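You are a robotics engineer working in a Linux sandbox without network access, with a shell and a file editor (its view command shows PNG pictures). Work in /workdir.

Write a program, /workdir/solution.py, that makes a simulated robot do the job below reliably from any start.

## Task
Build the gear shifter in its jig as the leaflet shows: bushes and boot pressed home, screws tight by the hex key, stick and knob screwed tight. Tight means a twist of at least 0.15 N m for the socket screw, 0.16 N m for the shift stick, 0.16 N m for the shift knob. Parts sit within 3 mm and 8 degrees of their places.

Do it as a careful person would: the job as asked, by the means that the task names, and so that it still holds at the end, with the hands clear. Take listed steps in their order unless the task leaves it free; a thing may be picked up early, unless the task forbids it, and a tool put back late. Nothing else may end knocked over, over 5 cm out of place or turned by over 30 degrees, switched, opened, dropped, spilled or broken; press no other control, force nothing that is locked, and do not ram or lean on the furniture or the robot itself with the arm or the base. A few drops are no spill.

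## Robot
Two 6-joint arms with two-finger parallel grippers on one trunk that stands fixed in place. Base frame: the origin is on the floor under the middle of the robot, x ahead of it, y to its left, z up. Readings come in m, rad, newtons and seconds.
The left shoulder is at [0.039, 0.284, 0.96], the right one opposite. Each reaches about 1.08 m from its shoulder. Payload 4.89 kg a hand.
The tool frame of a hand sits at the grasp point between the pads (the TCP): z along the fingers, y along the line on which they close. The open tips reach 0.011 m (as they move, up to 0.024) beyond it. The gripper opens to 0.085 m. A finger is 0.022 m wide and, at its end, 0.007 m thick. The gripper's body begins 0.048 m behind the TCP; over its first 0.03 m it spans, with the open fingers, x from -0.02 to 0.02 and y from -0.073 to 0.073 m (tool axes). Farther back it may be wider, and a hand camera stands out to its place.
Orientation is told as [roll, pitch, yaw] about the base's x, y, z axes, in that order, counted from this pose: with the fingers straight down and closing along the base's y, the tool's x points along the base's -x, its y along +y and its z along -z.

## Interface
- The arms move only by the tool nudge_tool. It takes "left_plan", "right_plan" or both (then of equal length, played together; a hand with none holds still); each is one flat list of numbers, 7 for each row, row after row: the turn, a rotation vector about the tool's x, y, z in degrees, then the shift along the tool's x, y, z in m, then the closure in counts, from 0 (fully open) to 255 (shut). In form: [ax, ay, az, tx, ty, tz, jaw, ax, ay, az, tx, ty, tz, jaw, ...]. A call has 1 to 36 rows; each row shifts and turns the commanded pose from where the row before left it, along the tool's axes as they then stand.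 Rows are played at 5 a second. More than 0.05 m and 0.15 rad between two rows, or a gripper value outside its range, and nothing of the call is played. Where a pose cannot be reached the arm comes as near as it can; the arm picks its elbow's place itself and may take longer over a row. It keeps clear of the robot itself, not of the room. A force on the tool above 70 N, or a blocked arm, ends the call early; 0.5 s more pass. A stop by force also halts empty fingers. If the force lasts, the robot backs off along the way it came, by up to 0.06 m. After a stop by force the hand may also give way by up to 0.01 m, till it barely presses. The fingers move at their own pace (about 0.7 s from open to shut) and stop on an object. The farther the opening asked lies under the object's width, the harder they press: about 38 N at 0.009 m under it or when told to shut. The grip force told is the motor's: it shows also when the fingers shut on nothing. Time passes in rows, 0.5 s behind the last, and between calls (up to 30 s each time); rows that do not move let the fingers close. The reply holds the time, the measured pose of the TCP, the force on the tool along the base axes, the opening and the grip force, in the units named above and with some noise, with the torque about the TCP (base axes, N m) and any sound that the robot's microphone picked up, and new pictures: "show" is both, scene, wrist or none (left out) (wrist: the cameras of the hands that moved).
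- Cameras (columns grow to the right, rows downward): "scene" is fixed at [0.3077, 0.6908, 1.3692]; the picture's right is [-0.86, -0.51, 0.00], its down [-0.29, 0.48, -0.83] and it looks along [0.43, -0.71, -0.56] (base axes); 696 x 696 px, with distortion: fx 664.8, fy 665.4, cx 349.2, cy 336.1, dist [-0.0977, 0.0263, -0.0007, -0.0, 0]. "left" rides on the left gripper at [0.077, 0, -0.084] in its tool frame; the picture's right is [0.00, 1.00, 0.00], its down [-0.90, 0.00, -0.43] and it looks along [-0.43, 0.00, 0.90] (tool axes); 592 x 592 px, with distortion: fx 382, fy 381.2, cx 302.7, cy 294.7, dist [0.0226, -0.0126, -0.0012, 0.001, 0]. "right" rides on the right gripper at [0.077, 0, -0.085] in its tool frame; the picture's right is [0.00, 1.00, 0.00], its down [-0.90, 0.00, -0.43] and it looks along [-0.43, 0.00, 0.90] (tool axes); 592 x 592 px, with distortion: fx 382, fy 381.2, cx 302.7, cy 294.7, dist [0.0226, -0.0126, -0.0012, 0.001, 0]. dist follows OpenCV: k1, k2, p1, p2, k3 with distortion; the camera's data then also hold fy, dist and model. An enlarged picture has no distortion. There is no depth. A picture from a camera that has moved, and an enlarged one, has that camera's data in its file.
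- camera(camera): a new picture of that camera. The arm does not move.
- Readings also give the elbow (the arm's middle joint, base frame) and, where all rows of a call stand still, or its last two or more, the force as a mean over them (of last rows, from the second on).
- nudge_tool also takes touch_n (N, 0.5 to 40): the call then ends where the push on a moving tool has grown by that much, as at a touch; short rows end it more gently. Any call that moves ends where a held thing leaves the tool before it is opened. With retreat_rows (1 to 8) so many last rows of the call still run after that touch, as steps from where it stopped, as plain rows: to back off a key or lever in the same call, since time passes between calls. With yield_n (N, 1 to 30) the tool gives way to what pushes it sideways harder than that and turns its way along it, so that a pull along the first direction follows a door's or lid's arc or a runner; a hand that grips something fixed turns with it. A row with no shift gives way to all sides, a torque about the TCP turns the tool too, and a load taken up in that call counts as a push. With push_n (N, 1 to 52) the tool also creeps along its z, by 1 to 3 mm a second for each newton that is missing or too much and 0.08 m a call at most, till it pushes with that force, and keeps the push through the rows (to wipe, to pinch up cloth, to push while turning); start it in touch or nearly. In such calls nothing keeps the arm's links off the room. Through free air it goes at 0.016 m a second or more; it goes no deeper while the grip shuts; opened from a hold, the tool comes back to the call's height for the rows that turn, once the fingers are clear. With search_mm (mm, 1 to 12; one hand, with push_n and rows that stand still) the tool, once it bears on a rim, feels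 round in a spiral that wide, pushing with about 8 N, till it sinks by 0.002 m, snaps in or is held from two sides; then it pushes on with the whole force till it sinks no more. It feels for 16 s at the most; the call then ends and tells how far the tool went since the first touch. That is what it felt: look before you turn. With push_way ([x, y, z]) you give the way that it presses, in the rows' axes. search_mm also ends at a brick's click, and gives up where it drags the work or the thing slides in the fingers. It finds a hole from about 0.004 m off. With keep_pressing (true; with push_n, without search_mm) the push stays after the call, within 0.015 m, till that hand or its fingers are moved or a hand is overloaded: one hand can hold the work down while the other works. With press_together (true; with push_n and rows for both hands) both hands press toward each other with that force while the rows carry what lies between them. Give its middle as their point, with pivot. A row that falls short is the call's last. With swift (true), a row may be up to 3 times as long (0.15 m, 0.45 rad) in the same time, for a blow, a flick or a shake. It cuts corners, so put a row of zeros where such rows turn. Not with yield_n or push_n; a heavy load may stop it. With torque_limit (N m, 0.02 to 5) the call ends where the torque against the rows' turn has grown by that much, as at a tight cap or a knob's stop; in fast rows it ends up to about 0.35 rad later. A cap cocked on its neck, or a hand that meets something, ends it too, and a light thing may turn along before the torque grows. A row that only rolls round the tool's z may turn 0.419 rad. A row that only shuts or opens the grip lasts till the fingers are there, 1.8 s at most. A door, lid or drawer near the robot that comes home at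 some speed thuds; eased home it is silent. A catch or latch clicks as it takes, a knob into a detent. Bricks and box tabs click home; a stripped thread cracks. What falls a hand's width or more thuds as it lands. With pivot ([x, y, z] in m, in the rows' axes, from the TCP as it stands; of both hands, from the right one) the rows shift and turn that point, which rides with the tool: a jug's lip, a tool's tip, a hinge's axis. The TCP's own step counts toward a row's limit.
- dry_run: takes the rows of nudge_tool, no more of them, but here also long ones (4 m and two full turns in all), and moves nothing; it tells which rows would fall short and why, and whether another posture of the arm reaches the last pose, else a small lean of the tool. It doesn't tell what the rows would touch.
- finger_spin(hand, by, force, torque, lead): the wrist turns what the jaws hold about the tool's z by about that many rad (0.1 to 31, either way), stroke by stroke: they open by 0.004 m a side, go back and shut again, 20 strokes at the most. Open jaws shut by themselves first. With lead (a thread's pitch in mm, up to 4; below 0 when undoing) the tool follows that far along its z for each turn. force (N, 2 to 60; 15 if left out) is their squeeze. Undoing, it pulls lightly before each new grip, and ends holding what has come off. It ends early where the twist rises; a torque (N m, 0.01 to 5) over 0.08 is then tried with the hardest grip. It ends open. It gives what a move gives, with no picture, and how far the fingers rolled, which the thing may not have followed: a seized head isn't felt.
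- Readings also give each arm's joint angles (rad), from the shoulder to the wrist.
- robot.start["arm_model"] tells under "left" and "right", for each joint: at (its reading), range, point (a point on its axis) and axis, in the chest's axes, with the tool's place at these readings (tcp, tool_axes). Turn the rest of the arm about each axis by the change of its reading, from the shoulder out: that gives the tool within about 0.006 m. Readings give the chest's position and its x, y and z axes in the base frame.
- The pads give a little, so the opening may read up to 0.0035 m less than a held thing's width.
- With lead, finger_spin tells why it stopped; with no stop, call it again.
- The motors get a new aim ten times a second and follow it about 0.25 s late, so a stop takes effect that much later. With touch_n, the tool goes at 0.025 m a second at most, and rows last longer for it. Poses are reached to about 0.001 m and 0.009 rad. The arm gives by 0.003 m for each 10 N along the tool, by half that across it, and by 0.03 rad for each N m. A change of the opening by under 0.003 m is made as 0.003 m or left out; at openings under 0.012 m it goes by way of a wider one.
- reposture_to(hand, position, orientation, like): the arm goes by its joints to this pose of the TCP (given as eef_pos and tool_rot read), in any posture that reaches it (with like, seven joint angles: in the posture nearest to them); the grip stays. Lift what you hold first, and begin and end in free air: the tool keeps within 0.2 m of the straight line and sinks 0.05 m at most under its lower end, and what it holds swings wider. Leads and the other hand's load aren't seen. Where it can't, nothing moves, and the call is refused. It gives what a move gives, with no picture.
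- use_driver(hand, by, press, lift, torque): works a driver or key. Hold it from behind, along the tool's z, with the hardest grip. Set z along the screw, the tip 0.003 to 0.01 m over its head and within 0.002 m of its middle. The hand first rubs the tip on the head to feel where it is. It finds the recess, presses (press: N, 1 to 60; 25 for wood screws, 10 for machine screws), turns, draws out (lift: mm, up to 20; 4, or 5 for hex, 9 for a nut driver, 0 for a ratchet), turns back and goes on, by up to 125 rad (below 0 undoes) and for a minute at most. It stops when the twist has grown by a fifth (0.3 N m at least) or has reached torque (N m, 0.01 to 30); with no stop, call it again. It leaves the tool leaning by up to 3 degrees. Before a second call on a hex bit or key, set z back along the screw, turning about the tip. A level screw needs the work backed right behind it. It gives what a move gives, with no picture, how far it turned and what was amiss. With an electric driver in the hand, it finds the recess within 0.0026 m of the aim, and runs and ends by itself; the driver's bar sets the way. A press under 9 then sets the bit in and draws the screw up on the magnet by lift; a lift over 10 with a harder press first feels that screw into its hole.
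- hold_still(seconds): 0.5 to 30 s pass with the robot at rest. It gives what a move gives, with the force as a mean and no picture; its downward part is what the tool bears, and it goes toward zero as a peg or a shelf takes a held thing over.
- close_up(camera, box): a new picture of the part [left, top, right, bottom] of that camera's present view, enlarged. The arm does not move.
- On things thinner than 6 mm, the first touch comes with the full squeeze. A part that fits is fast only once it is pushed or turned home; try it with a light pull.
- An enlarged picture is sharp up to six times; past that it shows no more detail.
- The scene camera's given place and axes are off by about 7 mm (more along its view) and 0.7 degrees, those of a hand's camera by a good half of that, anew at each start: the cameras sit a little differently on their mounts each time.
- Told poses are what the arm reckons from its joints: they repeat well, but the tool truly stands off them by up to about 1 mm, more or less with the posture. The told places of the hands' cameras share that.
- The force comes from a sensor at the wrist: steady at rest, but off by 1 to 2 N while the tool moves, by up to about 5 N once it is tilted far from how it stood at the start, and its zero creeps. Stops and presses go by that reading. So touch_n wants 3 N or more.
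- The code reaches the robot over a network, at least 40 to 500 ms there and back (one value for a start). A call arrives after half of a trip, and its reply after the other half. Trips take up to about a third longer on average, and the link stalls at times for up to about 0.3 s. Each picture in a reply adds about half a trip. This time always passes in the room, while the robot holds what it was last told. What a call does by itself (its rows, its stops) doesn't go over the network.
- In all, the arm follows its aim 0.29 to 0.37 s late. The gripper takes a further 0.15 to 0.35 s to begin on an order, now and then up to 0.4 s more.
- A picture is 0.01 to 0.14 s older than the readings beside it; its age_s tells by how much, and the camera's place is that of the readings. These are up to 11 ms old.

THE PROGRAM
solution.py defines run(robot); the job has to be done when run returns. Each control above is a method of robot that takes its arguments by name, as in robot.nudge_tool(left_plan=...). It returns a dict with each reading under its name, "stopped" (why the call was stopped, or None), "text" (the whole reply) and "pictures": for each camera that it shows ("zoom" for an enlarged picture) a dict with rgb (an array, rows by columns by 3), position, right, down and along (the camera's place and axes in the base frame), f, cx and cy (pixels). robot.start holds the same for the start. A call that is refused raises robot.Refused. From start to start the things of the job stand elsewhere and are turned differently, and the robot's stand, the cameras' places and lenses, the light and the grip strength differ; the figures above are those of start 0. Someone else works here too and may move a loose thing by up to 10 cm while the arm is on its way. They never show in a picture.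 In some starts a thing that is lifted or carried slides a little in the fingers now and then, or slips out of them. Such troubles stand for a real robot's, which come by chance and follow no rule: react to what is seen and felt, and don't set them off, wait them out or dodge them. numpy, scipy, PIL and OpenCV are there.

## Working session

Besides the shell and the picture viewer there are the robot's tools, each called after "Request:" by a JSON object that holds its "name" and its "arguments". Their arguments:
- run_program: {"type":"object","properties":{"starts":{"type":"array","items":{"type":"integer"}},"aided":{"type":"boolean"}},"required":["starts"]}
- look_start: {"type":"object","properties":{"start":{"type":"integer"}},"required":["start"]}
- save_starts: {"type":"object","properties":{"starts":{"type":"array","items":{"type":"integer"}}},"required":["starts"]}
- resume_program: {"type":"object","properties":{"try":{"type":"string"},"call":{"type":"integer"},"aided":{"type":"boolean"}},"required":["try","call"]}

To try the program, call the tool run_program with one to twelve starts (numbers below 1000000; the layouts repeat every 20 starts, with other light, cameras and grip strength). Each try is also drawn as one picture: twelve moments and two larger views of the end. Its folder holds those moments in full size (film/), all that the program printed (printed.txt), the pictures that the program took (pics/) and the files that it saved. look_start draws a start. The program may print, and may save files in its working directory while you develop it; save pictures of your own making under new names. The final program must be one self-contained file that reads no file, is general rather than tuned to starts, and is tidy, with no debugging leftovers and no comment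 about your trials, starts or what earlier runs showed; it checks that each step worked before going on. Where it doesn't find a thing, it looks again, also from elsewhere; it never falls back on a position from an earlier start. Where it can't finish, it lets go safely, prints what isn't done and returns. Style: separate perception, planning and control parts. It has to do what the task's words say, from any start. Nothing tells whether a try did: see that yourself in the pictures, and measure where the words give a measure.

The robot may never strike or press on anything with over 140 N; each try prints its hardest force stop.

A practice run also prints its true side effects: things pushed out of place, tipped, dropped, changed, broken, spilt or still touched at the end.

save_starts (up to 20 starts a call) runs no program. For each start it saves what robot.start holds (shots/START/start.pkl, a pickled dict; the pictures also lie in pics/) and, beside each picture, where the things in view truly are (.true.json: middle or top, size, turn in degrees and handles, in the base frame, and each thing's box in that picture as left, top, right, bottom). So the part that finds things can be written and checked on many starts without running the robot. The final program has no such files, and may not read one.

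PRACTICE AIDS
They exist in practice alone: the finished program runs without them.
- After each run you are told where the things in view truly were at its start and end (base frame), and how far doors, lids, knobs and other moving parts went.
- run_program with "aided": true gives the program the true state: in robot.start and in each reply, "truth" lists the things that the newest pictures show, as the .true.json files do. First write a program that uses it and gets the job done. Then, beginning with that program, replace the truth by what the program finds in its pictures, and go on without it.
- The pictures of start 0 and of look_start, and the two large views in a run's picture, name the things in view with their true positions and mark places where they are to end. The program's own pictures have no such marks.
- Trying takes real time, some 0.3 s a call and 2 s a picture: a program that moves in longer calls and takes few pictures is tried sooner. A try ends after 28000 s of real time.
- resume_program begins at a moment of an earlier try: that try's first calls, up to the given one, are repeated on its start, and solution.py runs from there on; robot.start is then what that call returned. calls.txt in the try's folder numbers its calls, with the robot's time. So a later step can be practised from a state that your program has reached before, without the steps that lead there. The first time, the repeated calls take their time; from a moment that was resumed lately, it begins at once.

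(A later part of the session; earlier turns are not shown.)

```bash
cd /workdir && sed -n 1,400p src/60_job.py
```

```text
# ======================================================================================
# The job
# ======================================================================================


class Step(NamedTuple):
    """Where a thing belongs, in its carrier's axes, and how far above that it begins to enter."""
    kind: str
    seat: np.ndarray
    entry: float
    slide: float = 0.0    # it is let go so far up, and slides the rest of the way down the lever

    @property
    def rise(self):
        return self.entry - self.slide + HOVER

    def goals(self, carrier):
        return turned_goals(shifted(carrier.pose @ self.seat, self.slide * UP), SHAPES[self.kind].period or 10 * DEG)


def leaflet_step(kind, z, entry, places=((0, 0),), slide=0):
    """The steps for the parts of a kind, from the places of their feet in the jig's axes, in mm."""
    return [Step(kind, upright(np.array([x, y, z]) * MM), entry * MM, slide * MM) for x, y in places]


STEPS = (leaflet_step("pin", -10, 10, PIN_PLACES) + leaflet_step("bush", -32.5, 11, BUSH_PLACES)
         + leaflet_step("cup", -5, 5) + leaflet_step("lever", -21.4, 31) + leaflet_step("cap", 10, 70)
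         + leaflet_step("ring", 24.5, 55, slide=19) + leaflet_step("collar", 0, 80) + leaflet_step("plate", 31, 49)
         + leaflet_step("screw", 0, 39, SCREW_PLACES)
         + leaflet_step("boot", 39, 41) + leaflet_step("stick", 73.3, 7) + leaflet_step("knob", 147.5, 5))
KEY_RETURN = Step("key", upright(np.array(dict(HOLDER_STOCK)["key"]) * MM), 30 * MM)


class Thread(NamedTuple):
    """A thread's pitch, how far it runs, the twist that makes it tight, and the twist that is aimed at."""
    pitch: float
    travel: float
    needed: float
    torque: float

    @property
    def angle(self):
        return 2 * np.pi * self.travel / self.pitch

    def run_down(self, thing, seat, angle):
        """Notes that a thing, which began at this seat, was turned on by an angle. Returns how far it has left to go."""
        left = thing.local[2, 3] - seat[2, 3] + self.travel
        step = min(self.pitch * angle / (2 * np.pi), left)
        thing.local = shifted(thing.local, -step * UP)
        return left - step


THREADS = {"screw": Thread(1.25 * MM, 5.4 * MM, 0.15, 0.3), "stick": Thread(1.5 * MM, 6 * MM, 0.16, 0.24),
           "knob": Thread(1.5 * MM, 9 * MM, 0.16, 0.42)}
SOCKET_DEPTH = 4.5 * MM
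WALL_X = 1.08
SURVEY_PLACES = (("left", 0.76, 0.10), ("left", 0.76, 0.36), ("right", 0.76, -0.38), ("right", 0.76, -0.12))
OVERVIEW_SHIFTS = ((0, 0), (-0.05, 0.07), (0.05, -0.07))
SURE_SCORE = 0.45
LEAST_SCORE = 0.2
SEEN_SUPPORT = 0.35
HOVER = 7 * MM
SEAT_TOLERANCE = 1.5 * MM
ATTEMPTS = 5
KEY_TOUCH = 3.5
KEY_PUSH = 4


def box_round(thing, margin):
    corners = apply(thing.pose, thing.shape.corners)
    return box_corners(*zip(corners.min(0) - (margin, margin, 0), corners.max(0) + (margin, margin, 0)))


class Bench:
    """What is known of the things on the bench."""

    def __init__(self):
        self.things, self.missing, self.jig, self.holder = [], [], None, None
        self.keep_outs = [Thing("wall", upright((WALL_X, 0, BENCH_HEIGHT)))]

    def others(self, *without):
        return [thing for top in self.things for thing in top.family() if thing not in without]

    def obstacles(self, *without):
        return self.others(*without) + self.keep_outs

    def fixtures(self):
        """What stays on the bench to the end."""
        return [thing for thing in self.things if thing.kind not in GRIPS] + self.keep_outs

    def spare(self, kind):
        """A thing of this kind that is not built in yet; one that lies about comes first."""
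        things = [thing for thing in self.others() if thing.kind == kind and thing.carrier is not self.jig]
        return min(things, key=lambda thing: thing.carrier is not None, default=None)

    def loose(self):
        """The things of the job that lie about."""
        return [thing for thing in self.things if thing.kind in GRIPS]

    def seated(self, step, carrier):
        """The thing that is in the seat of this step, or None."""
        return next((thing for thing in carrier.riders if thing.kind == step.kind
                     and np.linalg.norm(thing.local[:2, 3] - step.seat[:2, 3]) < 8 * MM), None)

    def seat_under(self, thing):
        """The free seat right under a thing, as (step, carrier), or None."""
        seats = [(Step(kind, upright(np.array(place) * MM), 0), self.holder) for kind, place in HOLDER_STOCK]
        return next(((step, carrier) for step, carrier in seats + [(step, self.jig) for step in STEPS]
                     if step.kind == thing.kind and not self.seated(step, carrier)
                     and np.linalg.norm((carrier.pose @ step.seat - thing.pose)[:2, 3]) < 10 * MM), None)

    def lose(self, thing):
        self.forget(thing)
        if thing not in self.missing:
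            self.missing.append(thing)

    def forget(self, thing):
        thing.ride_on(None)
        if thing in self.things:
            self.things.remove(thing)

    def enter(self, thing, carrier=None):
        """Notes that a thing is on this carrier, or by itself."""
        self.forget(thing)
        thing.ride_on(carrier)
        if carrier is None:
            self.things.append(thing)


class Eyes:
    """Moves the hands' cameras to where they see what is asked for."""

    def __init__(self, arms, bench):
        self.arms, self.bench, self.overviews = arms, bench, 0

    def overview(self):
        """Pictures of the whole bench from above, each time from other places."""
        views, shift = [], OVERVIEW_SHIFTS[self.overviews % len(OVERVIEW_SHIFTS)]
        self.overviews += 1
        for side, *place in SURVEY_PLACES:
            arm = self.arms[side]
            arm.asked = FULL_OPENING
            arm.travel(within_reach(side, tool_pose((*np.add(place, shift), 1.12), (0, 2 * DEG, 0))), rest=1)
            views.append(arm.look())
        return views

    def survey(self):
        """Finds everything on the bench, and how the cameras sit on their mounts."""
        bench = self.bench
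        bench.things, bench.keep_outs[1:] = [], [Thing("clutter", upright((0.9, 0, BENCH_HEIGHT)))]
        views = self.overview()
        near_edge = detect_near_edge(views)
        for arm in self.arms.values():
            arm.optics.near_edge = near_edge
        bench.things += filter(None, [detect_leaflet(views)])
        bench.jig = self.pick_out("jig", views)
        bench.holder = self.pick_out("holder", views)
        for side in ("right", "left"):
            self.calibrate(self.arms[side])
        bench.forget(bench.holder)
        bench.holder = self.pick_out("holder", views)
        doubtful = []
        for kind in LOOSE_KINDS:
            finds = detect(views, kind, bench.others())
            if finds and finds[0][0] > SURE_SCORE and kind != "lever":
                bench.enter(finds[0][1])
            else:
                doubtful.append(kind)
        for kind in doubtful:
            if not (self.find(kind, views) or self.find(kind, self.overview())):
                raise Trouble(f"the {kind} can't be found")
        del bench.keep_outs[1:]

    def pick_out(self, kind, views):
        """Finds one of the big things in the overview."""
        finds = detect(views, kind, self.bench.others())
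        if not finds or finds[0][0] < SEEN_SUPPORT:
            raise Trouble(f"the {kind} can't be found")
        self.bench.enter(finds[0][1])
        return finds[0][1]

    def calibrate(self, arm):
        """Finds how a hand's camera sits on its mount, from pictures of the jig from several sides."""
        jig, views = self.bench.jig, []
        for pose in viewpoints(arm.side, jig.pose[:3, 3], 0.22, self.bench.obstacles(), 5):
            arm.travel(pose)
            views.append(arm.close_up(apply(jig.pose, box_corners((-85, 85), (-45, 45), (-22, 0)) * MM)))
        arm.optics.correction = calibrated(views, jig, self.bench.others())

    def arm_for(self, point):
        """The arm that has a point nearer, or the one that is out anyway if it makes little difference."""
        def effort(arm):
            return np.linalg.norm(point - SHOULDERS[arm.side]) + 0.15 * np.linalg.norm(point - arm.pose[:3, 3])

        return min(self.arms.values(), key=effort)

    def views_round(self, point, distance, count, box=None, slant=0.0):
        """Pictures of a place from several sides, one after the other; enlarged to a box if one is given."""
        arm = self.arm_for(point)
        arm.asked = FULL_OPENING
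        for pose in viewpoints(arm.side, point, distance, self.bench.obstacles(), count, slant):
            arm.travel(pose)
            yield arm.look() if box is None else arm.close_up(box)

    def find(self, kind, views):
        """Searches these views for a thing that may rest in any way. Tells whether it was found."""
        tried = []
        for fallen, most in ((False, 1), (True, 5)):
            for score, thing in detect(views, kind, self.bench.others(), fallen):
                if score > LEAST_SCORE and len(tried) < most and all(
                        np.linalg.norm(thing.middle - place) > 20 * MM for place in tried):
                    tried.append(thing.middle)
                    if self.inspect(thing):
                        return True
        return False

    def inspect(self, thing):
        """Looks at what seems to be a thing from several sides. Notes it and returns True if it is one."""
        self.bench.enter(thing)
        slant = 45 * DEG if thing.kind == "lever" and tilt_of(thing.pose) < 20 * DEG else 0.0
        reach = np.linalg.norm(thing.shape.corners - thing.shape.middle, axis=1).max() + 15 * MM
        box = thing.middle + box_corners((-reach, reach), (-reach, reach), (0,))
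        views = list(self.views_round(thing.middle, 0.22, 3, np.vstack([box, box_round(thing, 0)]), slant))
        if not views or fit_resting(views, thing, self.bench.others()) < SEEN_SUPPORT:
            self.bench.forget(thing)
        return thing in self.bench.things

    def finds_seated(self, thing, step, carrier):
        """Looks whether a thing is in a seat. If so, notes that and returns True."""
        thing.pose = carrier.pose @ step.seat
        self.bench.enter(thing, carrier)
        heights = []
        for view in self.views_round(thing.middle, 0.22, 2, box_round(thing, 40 * MM)):
            self.refit(view, carrier)
            heights.append(self.height_over(view, thing, 10 * MM))
        if heights and max(heights) <= SEAT_TOLERANCE:
            return True
        self.bench.forget(thing)
        return False

    def search_for(self, thing):
        """Finds a missing thing: in the seat that it was over, near its last place, or anywhere on the bench."""
        bench, seat = self.bench, self.bench.seat_under(thing)
        views = list(self.views_round(thing.middle * (1, 1, 0) + BENCH_HEIGHT * UP, 0.32, 2))
        if views and seat and seat[1] is bench.holder and match_outline(views[0], bench.holder, 5 * MM)[0] < LEAST_SCORE:
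            home_in(views[0], bench.holder, 0.11, 30 * DEG)
        if not (seat and self.finds_seated(thing, *seat) or self.find(thing.kind, views) or self.find(thing.kind, self.overview())):
            raise Trouble(f"the {thing.kind} can't be found")
        bench.missing.remove(thing)

    def take_stock(self):
        """Looks whether the loose things are still where they were."""
        views = self.overview()
        for thing in self.bench.loose():
            if likeness(views, [view.on_bench for view in views], thing, self.bench.others()) < LEAST_SCORE:
                self.bench.lose(thing)

    def sight(self, arm, thing):
        """Takes a close look at a thing from where the hand is. Tells whether it is there."""
        others, known = self.bench.others(), thing.pose
        view = arm.close_up(box_round(thing, 30 * MM if thing.carrier else 15 * MM))
        if thing.carrier:
            home_in(view, thing.carrier, 8 * MM, 1.5 * DEG, others)
            refine([view], thing.carrier, (3, 3, 0.3, 0.05, 0.05, 1), others)
            home_in(view, thing, 2 * MM, 5 * DEG, others)
            return refine([view], thing, STOCK_SLACK, others) > SEEN_SUPPORT
        if thing.kind == "lever":
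            search(view, thing, [known], 3 * MM, others)
            support = refine([view], thing, (2, 2, 0.3, 0.05, 0.05, 0.5), others)
        else:
            home_in(view, thing, 12 * MM, 6 * DEG, others)
            support = refine([view], thing, RESTING_SLACK, others)
        if support < SEEN_SUPPORT:
            thing.pose = known
        return support >= SEEN_SUPPORT

    def refit(self, view, carrier):
        """Corrects the pose of the jig or the holder for the small errors of the arm in its present posture."""
        level = upright((*carrier.pose[:2, 3], BENCH_HEIGHT - carrier.shape.corners[:, 2].min()), yaw_of(carrier.pose))
        refine([view], carrier, (1, 1, 0.4, 0.1, 0.1, 0.3), self.bench.others(), expected=level)

    def sight_load(self, arm, carrier, point):
        """Looks how the held thing sits in the fingers, and where the carrier is that it is to go into."""
        thing, others = arm.load, self.bench.others()
        surroundings = point + box_corners((-30, 30), (-30, 30), (0,)) * MM
        view = arm.close_up(np.vstack([surroundings, box_round(thing, 5 * MM)]))
        fit_in_hand(view, thing, arm.pose, others)
        arm.hold = inverse(arm.pose) @ thing.pose
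        if carrier:
            self.refit(view, carrier)

    def sight_key(self, arm, target):
        """Looks where the tip of the held key is, and where the hole in the top of the target is."""
        key, others = arm.load, self.bench.others()
        view = arm.close_up(np.vstack([target.top + box_corners((-15, 15), (-15, 15), (-12, 0)) * MM, apply(key.pose, 30 * MM * UP)]))
        if fit_key_tip(view, key, others) > SEEN_SUPPORT:
            arm.hold = inverse(arm.pose) @ key.pose
        arm.carry_load()
        search(view, target, [target.pose], 3 * MM, others)
        refine([view], target, (0.5, 0.5, 0.01, 0.01, 0.01, 0.01), others)

    def height_over(self, view, thing, highest):
        """How far above its supposed pose a view shows a thing; infinite if it doesn't show it there."""
        height, score = fit_height(view, thing, thing.pose, highest, self.bench.others())
        return height if score > LEAST_SCORE else np.inf


class Builder:
    """Does the steps of the leaflet, checks each, and does over what went wrong."""

    def __init__(self, robot):
        self.bench = Bench()
        self.arms = {side: Arm(robot, side, self.bench) for side in SHOULDERS}
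        self.arms["left"].partner, self.arms["right"].partner = self.arms["right"], self.arms["left"]
        self.eyes = Eyes(self.arms, self.bench)
        self.tight, self.undone = [], []

    def build(self):
        """Does the whole job; what it didn't get to stays in undone."""
        ways = {"bush": self.press_home, "boot": self.press_home, "stick": self.screw_on, "knob": self.screw_on}
        tasks = [("finding the parts", self.eyes.survey), ("laying out the parts", self.prepare)]
        for step in STEPS:
            if step.kind == "boot":
                tasks.append(("tightening the screws", self.tighten_screws))
            tasks.append((f"fitting the {step.kind}", functools.partial(ways.get(step.kind, self.mount), step)))
        self.undone = [name for name, _ in tasks]
        for _, task in tasks:
            self.persist(task)
            self.undone.pop(0)

    def persist(self, task):
        """Does a task. Where it goes wrong, puts things in order and takes it up again."""
        for attempt in range(ATTEMPTS):
            try:
                if attempt:
                    self.recover(thorough=attempt > 1)
                return task()
            except Trouble as trouble:
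                print(f"{self.undone[0]}: {trouble}")
                if isinstance(trouble, Lost):
                    self.bench.lose(trouble.thing)
        raise Trouble("it goes wrong again and again")

    def recover(self, thorough):
        self.free_hands()
        if thorough and self.bench.loose():
            self.eyes.take_stock()
        while self.bench.missing:
            self.eyes.search_for(self.bench.missing[0])

    def free_hands(self):
        """Draws the hands back, and puts down what they hold."""
        for arm in self.arms.values():
            if not arm.parked:
                arm.rise(40 * MM)
            if arm.load is not None:
                if arm.grip == KEY_GRIP:
                    self.return_key(arm)
                else:
                    self.set_down(arm, plan_set_down(arm.side, arm.load, arm.hold, arm.grip, self.bench.obstacles(arm.load)))

    def leave(self):
        """Ends with empty hands, clear of the bench."""
        for action in [self.free_hands] * bool(self.undone) + [arm.park for arm in self.arms.values()]:
            try:
                action()
            except Trouble as trouble:
                print(f"leaving: {trouble}")

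    # ---- Picking up

    def fetch(self, thing, planner):
        """Picks a thing up in the way that planner(obstacles, sides) finds. Returns the arm."""
        plan = planner(self.bench.obstacles(thing), tuple(SHOULDERS))
        if plan is None:
            raise Trouble(f"the {thing.kind} is out of the fingers' reach")
        arm = self.arms[plan.side]
        arm.asked = FULL_OPENING
        arm.travel(within_reach(plan.side, shifted(plan.pick, LOOK_RISE * UP)))
        known = thing.pose
        if not self.eyes.sight(arm, thing):
            raise Lost(thing, "is not where it was")
        plan = (planner(self.bench.obstacles(thing), (plan.side,))
                or plan._replace(pick=thing.pose @ inverse(known) @ plan.pick))
        opening = arm.asked = min((plan.grip.width + 2 * plan.gap) * MM, FULL_OPENING)
        above = apply(thing.pose, thing.shape.corners)[:, 2].max() - plan.pick[2, 3] + 30 * MM
        arm.travel(within_reach(plan.side, shifted(plan.pick, above * UP)), rest=0)
        arm.feel_to(plan.pick, 5 * MM)
        if np.linalg.norm(arm.pose[:3, 3] - plan.pick[:3, 3]) > 2.5 * MM or not arm.seize(thing, plan.grip):
            arm.move_jaws(opening)
            arm.rise(above)
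            raise Lost(thing, "could not be gripped")
        lift = lift_for(thing)
        self.bench.enter(thing)
        arm.rise(lift)
        aside = sidestep(arm.pose, arm.skin(), self.bench.obstacles(thing))
        if not np.allclose(aside, arm.pose):
            arm.slide(aside)
        return arm
```

```bash
cd /workdir && sed -n 401,699p src/60_job.py
```

```text
    def make_room(self, thing, planner, extra=()):
        """Moves the thing, or a loose one next to it, until the planner finds a way past all and the extra things."""
        bench = self.bench
        for _ in range(4):
            if planner(bench.obstacles(thing) + list(extra), tuple(SHOULDERS)):
                return
            neighbours = [other for other in bench.loose() if 0 < np.linalg.norm(other.middle - thing.middle) < 0.16]
            for mover in [thing] + sorted(neighbours, key=lambda other: np.linalg.norm(other.middle - thing.middle)):
                goals = plan_relay(mover, bench.obstacles(mover))
                if goals is not None and (mover is thing or plan_relay(thing, bench.obstacles(thing, mover)) is not None):
                    self.relay(mover, goals)
                    break
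            else:
                break
        raise Trouble(f"the {thing.kind} lies out of the fingers' reach")

    def relay(self, thing, goals):
        """Moves a thing to where it can be taken in a better way."""
        self.set_down(self.fetch(thing, lambda others, sides: plan_transfer(thing, goals, RELAY_RISE, others, sides)), goals)

    def set_down(self, arm, goals):
        """Puts the held thing on the bench in one of these poses, and looks how it then rests."""
        thing = arm.load
        self.lower(arm, self.hover(arm, goals, RELAY_RISE, None))
        arm.release()
        arm.rise(30 * MM)
        if not self.eyes.inspect(thing):
            raise Lost(thing, "did not stay where it was put")

    # ---- Putting in

    def hover(self, arm, goals, rise, carrier):
        """Brings the held thing over the best of the goals and looks. Returns that goal as it then is."""
        base, tools = np.eye(4) if carrier is None else carrier.pose, goals @ inverse(arm.hold)
        costs = Relief(self.bench.obstacles(arm.load), goals[0][:3, 3]).costs(arm.side, tools, arm.grip.skin(3.5), rise)
        best = (costs if np.isfinite(costs.min()) else posture(arm.side, tools).stretch).argmin()
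        arm.travel(shifted(tools[best], rise * UP))
        self.eyes.sight_load(arm, carrier, goals[best][:3, 3] + (rise - HOVER) * UP)
        return goals[best] if carrier is None else carrier.pose @ inverse(base) @ goals[best]

    def lower(self, arm, goal):
        """Lets the held thing down onto a goal until it bears. Returns how far above the goal it is."""
        tool = goal @ inverse(arm.hold)
        arm.slide(shifted(tool, (arm.pose[2, 3] - tool[2, 3] - 2 * MM) * UP))
        arm.feel_to(shifted(tool, -3 * MM * UP))
        return arm.load.pose[2, 3] - goal[2, 3]

    def work_in(self, arm, goal):
        """Feels for the way in with a thing that bears on a rim. Returns how far above the goal it ends."""
        thing, before = arm.load, arm.load.pose[2, 3]
        if thing.kind == "lever":
            for angle in np.array([-12, 24, -42, 60, -30]) * DEG:
                arm.swing(thing.pose[:3, 3], angle, push_n=5, torque_limit=0.15)
                if thing.pose[2, 3] < before - 2 * MM:
                    break
        if thing.pose[2, 3] > before - 2 * MM:
            arm.play([], rest=5, push_n=10, search_mm=3)
        arm.feel_to(shifted(arm.pose, (goal[2, 3] - thing.pose[2, 3] - 3 * MM) * UP))
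        return thing.pose[2, 3] - goal[2, 3]

    def insert(self, arm, step, carrier):
        """Brings the held thing down into its seat, and keeps hold of it."""
        for _ in range(3):
            goal = self.hover(arm, step.goals(carrier), step.rise, carrier)
            height = self.lower(arm, goal)
            for _ in range(2):
                if height > SEAT_TOLERANCE:
                    height = self.work_in(arm, goal)
            if height <= SEAT_TOLERANCE:
                return
            arm.rise(step.rise - height)
        raise Trouble(f"the {step.kind} doesn't go in")

    def let_go(self, arm, step, carrier):
        """Leaves the held thing in its seat, and looks whether it stays there."""
        thing, seat = arm.load, carrier.pose @ step.seat
        arm.release()
        thing.pose = upright(seat[:3, 3], yaw_of(seat if thing.shape.period else thing.pose))
        self.bench.enter(thing, carrier)
        arm.rise(30 * MM)
        height = self.eyes.height_over(arm.close_up(box_round(thing, 20 * MM)), thing, step.entry + HOVER)
        if SEAT_TOLERANCE < height <= step.slide + SEAT_TOLERANCE:
            height = self.press(thing, 10)
        if height > SEAT_TOLERANCE:
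            raise Lost(thing, "is not seen in its seat")

    def planner_for(self, thing, step, carrier):
        return lambda others, sides: plan_transfer(thing, step.goals(carrier), step.rise, others, sides)

    def mount(self, step, finish=None):
        """Fetches a thing and seats it in the jig; finish(arm) is done before it is let go. Returns the thing."""
        jig = self.bench.jig
        if not self.bench.seated(step, jig):
            thing = self.bench.spare(step.kind)
            planner = self.planner_for(thing, step, jig)
            self.make_room(thing, planner)
            arm = self.fetch(thing, planner)
            self.insert(arm, step, jig)
            if finish:
                finish(arm)
            self.let_go(arm, step, jig)
        return self.bench.seated(step, jig)

    def prepare(self):
        """Moves the loose parts that the growing shifter would hem in, while they can still be taken."""
        built = []
        for step in STEPS:
            thing, jig = self.bench.spare(step.kind), self.bench.jig
            planner = self.planner_for(thing, step, jig)
            if step.kind in LOOSE_KINDS and not planner(built + self.bench.fixtures(), tuple(SHOULDERS)):
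                self.make_room(thing, planner, built)
            built.append(Thing(step.kind, jig.pose @ step.seat))

    def press(self, thing, force):
        """Presses with the fingertips on a thing's top, on both sides of the lever if it sits round that.

        Returns how far above its seat the thing then is.
        """
        opening = 0.0 if thing.kind == "bush" else 17 * MM
        for arm in sorted(self.arms.values(), key=lambda arm: np.linalg.norm(arm.pose[:3, 3] - thing.top)):
            pose = plan_press(arm.side, thing.top, opening, self.bench.obstacles(thing))
            if pose is not None:
                break
        else:
            raise Trouble(f"the {thing.kind} is out of the fingertips' reach")
        arm.rise(25 * MM)
        arm.move_jaws(opening)
        arm.travel(shifted(pose, 24 * MM * UP))
        arm.feel_to(shifted(pose, -4 * MM * UP))
        arm.push(force, 10)
        height = arm.pose[2, 3] - pose[2, 3]
        arm.rise(30 * MM)
        return height

    def snaps(self):
        return sum(arm.snaps for arm in self.arms.values())

    def press_home(self, step):
        """Seats a thing that has to snap in. If it doesn't under the hand that brings it, presses on its top."""
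        snaps = self.snaps()
        thing = self.mount(step, (lambda arm: arm.push(32, 10)) if step.kind == "boot" else None)
        for force in (42, 52):
            if self.snaps() > snaps:
                return
            height = self.press(thing, force)
        if self.snaps() == snaps and height > SEAT_TOLERANCE:
            raise Trouble(f"the {thing.kind} doesn't go home")

    # ---- The screws

    def hold_key_over(self, arm, target, yaw):
        arm.travel(arm.holding(upright(target.top + KEY_HOVER * UP, yaw)))
        self.eyes.sight_key(arm, target)

    def gauge_key(self, arm, target, yaw):
        """Touches the rim of the target's hole with the key, which tells how far that sticks out of the fingers."""
        for _ in range(4):
            self.hold_key_over(arm, target, yaw)
            rim = upright(target.top + 4.8 * MM * arm.load.pose[:3, 1] * (1, 1, 0), yaw)
            arm.slide(arm.holding(shifted(rim, 8 * MM * UP)), 4 * MM)
            arm.feel_to(arm.holding(shifted(rim, -4 * MM * UP)), 1 * MM, KEY_TOUCH)
            miss = arm.load.pose[2, 3] - rim[2, 3]
            arm.hold = arm.hold @ make_pose(-miss * UP)
            if abs(miss) < 2.5 * MM:
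                return
        raise Trouble("the key's tip can't be felt out")

    def set_key(self, arm, target, yaw):
        """Lowers the key into the hole in the top of the target. Returns how deep it went."""
        self.hold_key_over(arm, target, yaw)
        arm.slide(arm.holding(upright(target.top + 2 * MM * UP, yaw)), 4 * MM, rest=1)
        arm.steer(target.top)
        arm.feel_to(shifted(arm.aim, -(SOCKET_DEPTH + 4.5 * MM) * UP), 1.2 * MM, KEY_TOUCH)
        return target.top[2] - arm.load.pose[2, 3]

    def drive(self, arm, screw):
        """Runs a screw down and tightens it with the key that the arm holds."""
        key, thread, misses = arm.load, THREADS["screw"], 2
        for _ in range(60):
            if misses and misses % 2 == 0:
                stroke = plan_stroke(arm.side, arm.holding(upright(screw.top)), screw.top, arm.grip.skin(0),
                                     Relief(self.bench.obstacles(key), screw.top), KEY_STROKES)
                if not np.isfinite(stroke.cost):
                    raise Trouble("a screw is out of the key's reach")
                first = yaw_of(stroke.start @ arm.hold)
                self.gauge_key(arm, screw, first)
            skip = (first - yaw_of(screw.pose) + 6 * DEG) % (60 * DEG) - 6 * DEG
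            depth = self.set_key(arm, screw, first - skip)
            if depth > SOCKET_DEPTH / 2:
                arm.hold = arm.hold @ make_pose((depth - SOCKET_DEPTH) * UP)
            free = arm.swing(screw.top, stroke.angle - skip, push_n=KEY_PUSH, torque_limit=0.15)
            turned = (first - skip - yaw_of(key.pose) + 10 * DEG) % (2 * np.pi) - 10 * DEG
            twist = 0.0 if free else arm.strain(screw.top, stroke.angle - skip - turned + 8 * DEG, thread.torque)
            misses = 0 if key.pose[2, 3] < screw.top[2] - SOCKET_DEPTH / 2 else misses + 1
            left = thread.run_down(screw, np.eye(4), turned)
            screw.pose = upright(screw.pose[:3, 3], yaw_of(key.pose) + (20 if misses > 1 else 3) * DEG)
            arm.rise(SOCKET_DEPTH + KEY_HOVER, 6 * MM)
            if twist >= thread.torque:
                if left > thread.travel / 2:
                    raise Trouble("a screw binds before it is home")
                return
        raise Trouble("a screw doesn't get tight")

    def return_key(self, arm):
        """Puts the key, which is held by its handle, back into its hole in the holder."""
        key, holder = arm.load, self.bench.holder
        seat = holder.pose @ KEY_RETURN.seat
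        bore, (goals, skews) = Thing("bore", seat), key_turns(seat, 10.0)
        costs = Relief(self.bench.obstacles(key), bore.top).costs(arm.side, arm.holding(goals), arm.grip.skin(3.5), 50 * MM)
        yaw = yaw_of(goals[(costs + skews).argmin()])
        for attempt in range(12):
            if attempt % 3 == 0:
                self.gauge_key(arm, bore, yaw)
            if self.set_key(arm, bore, yaw) > SOCKET_DEPTH / 2:
                arm.feel_to(shifted(arm.aim, (seat[2, 3] - key.pose[2, 3] - 3 * MM) * UP), 2 * MM)
                if key.pose[2, 3] < seat[2, 3] + 8 * MM:
                    arm.release()
                    key.pose = upright(seat[:3, 3], yaw)
                    self.bench.enter(key, holder)
                    arm.rise(35 * MM)
                    return
            arm.rise(bore.top[2] + KEY_HOVER - key.pose[2, 3])
        raise Trouble("the key doesn't go back into the holder")

    def stow_key(self, key):
        """Picks up the key where it fell, and stands it in the holder."""
        holder = self.bench.holder
        planner = self.planner_for(key, KEY_RETURN, holder)
        self.make_room(key, planner)
        arm = self.fetch(key, planner)
        if arm.grip == KEY_GRIP:
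            self.return_key(arm)
        else:
            self.insert(arm, KEY_RETURN, holder)
            self.let_go(arm, KEY_RETURN, holder)

    def tighten_screws(self):
        """Takes the key, tightens the loose screws one by one, and puts the key back."""
        key = self.bench.spare("key")
        if key.carrier is None:
            self.stow_key(key)
        loose = [thing for thing in self.bench.jig.riders if thing.kind == "screw" and thing not in self.tight]
        if loose:
            arm = self.fetch(key, lambda others, sides: plan_key_grasp(key, loose, others, sides))
            for screw in loose:
                self.drive(arm, screw)
                self.tight.append(screw)
            self.return_key(arm)

    # ---- The stick and the knob

    def screw_on(self, step):
        """Sets a thing on its thread and turns it, stroke by stroke, until it is tight."""
        jig, thread, grip = self.bench.jig, THREADS[step.kind], GRIPS[step.kind][0]

        def catch_thread(arm):
            axis = arm.load.pose[:3, 3]
            room = room_to_turn(arm.side, arm.pose, axis, arm.grip.skin(4), self.bench.obstacles(arm.load))
            arm.swing(axis, room, push_n=4, torque_limit=0.12)

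        thing = self.mount(step, catch_thread)
        plan = plan_twirl(thing, grip, self.bench.obstacles(thing))
        if plan is None:
            raise Trouble(f"the {thing.kind} is out of the fingers' reach")
        arm, stroke = self.arms[plan[0]], plan[1]
        grasp, arm.asked = inverse(thing.pose) @ stroke.start, (grip.width + 10) * MM
        arm.travel(within_reach(arm.side, shifted(stroke.start, 55 * MM * UP)))
        self.eyes.refit(arm.close_up(box_round(thing, 40 * MM)), jig)
        arm.travel(shifted(thing.pose @ grasp, 30 * MM * UP), rest=0)
        arm.feel_to(thing.pose @ grasp, 5 * MM)
        stalls = 0
        for _ in range(int(2 * thread.angle / stroke.angle) + 3):
            axis, first = thing.middle, yaw_of(arm.pose)
            if not arm.pinch(grip):
                arm.move_jaws((grip.width + 10) * MM)
                raise Lost(thing, "can't be gripped on its thread")
            free = arm.swing(axis, stroke.angle, push_n=3, torque_limit=0.12)
            turned = (first - yaw_of(arm.pose) + 10 * DEG) % (2 * np.pi) - 10 * DEG
            twist = 0.0 if free else arm.strain(axis, min(stroke.angle - turned + 8 * DEG, 40 * DEG), thread.torque)
            arm.release(5 * MM)
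            left = thread.run_down(thing, step.seat, turned)
            stalls += twist > thread.needed
            if twist >= thread.torque or stalls == 3:
                break
            arm.play(arc(turned_about(thing.pose @ grasp, axis, -UP * turned), axis, -turned))
        arm.rise(45 * MM)
        if not stalls or left > thread.travel / 2:
            raise Trouble(f"the {thing.kind} doesn't get tight on its seat")


def run(robot):
    builder = Builder(robot)
    try:
        builder.build()
        print("The shifter is built.")
    except (Trouble, robot.Refused) as trouble:
        print(f"Stopped, as {trouble}. Not done: {', '.join(builder.undone)}.")
    finally:
        builder.leave()
```

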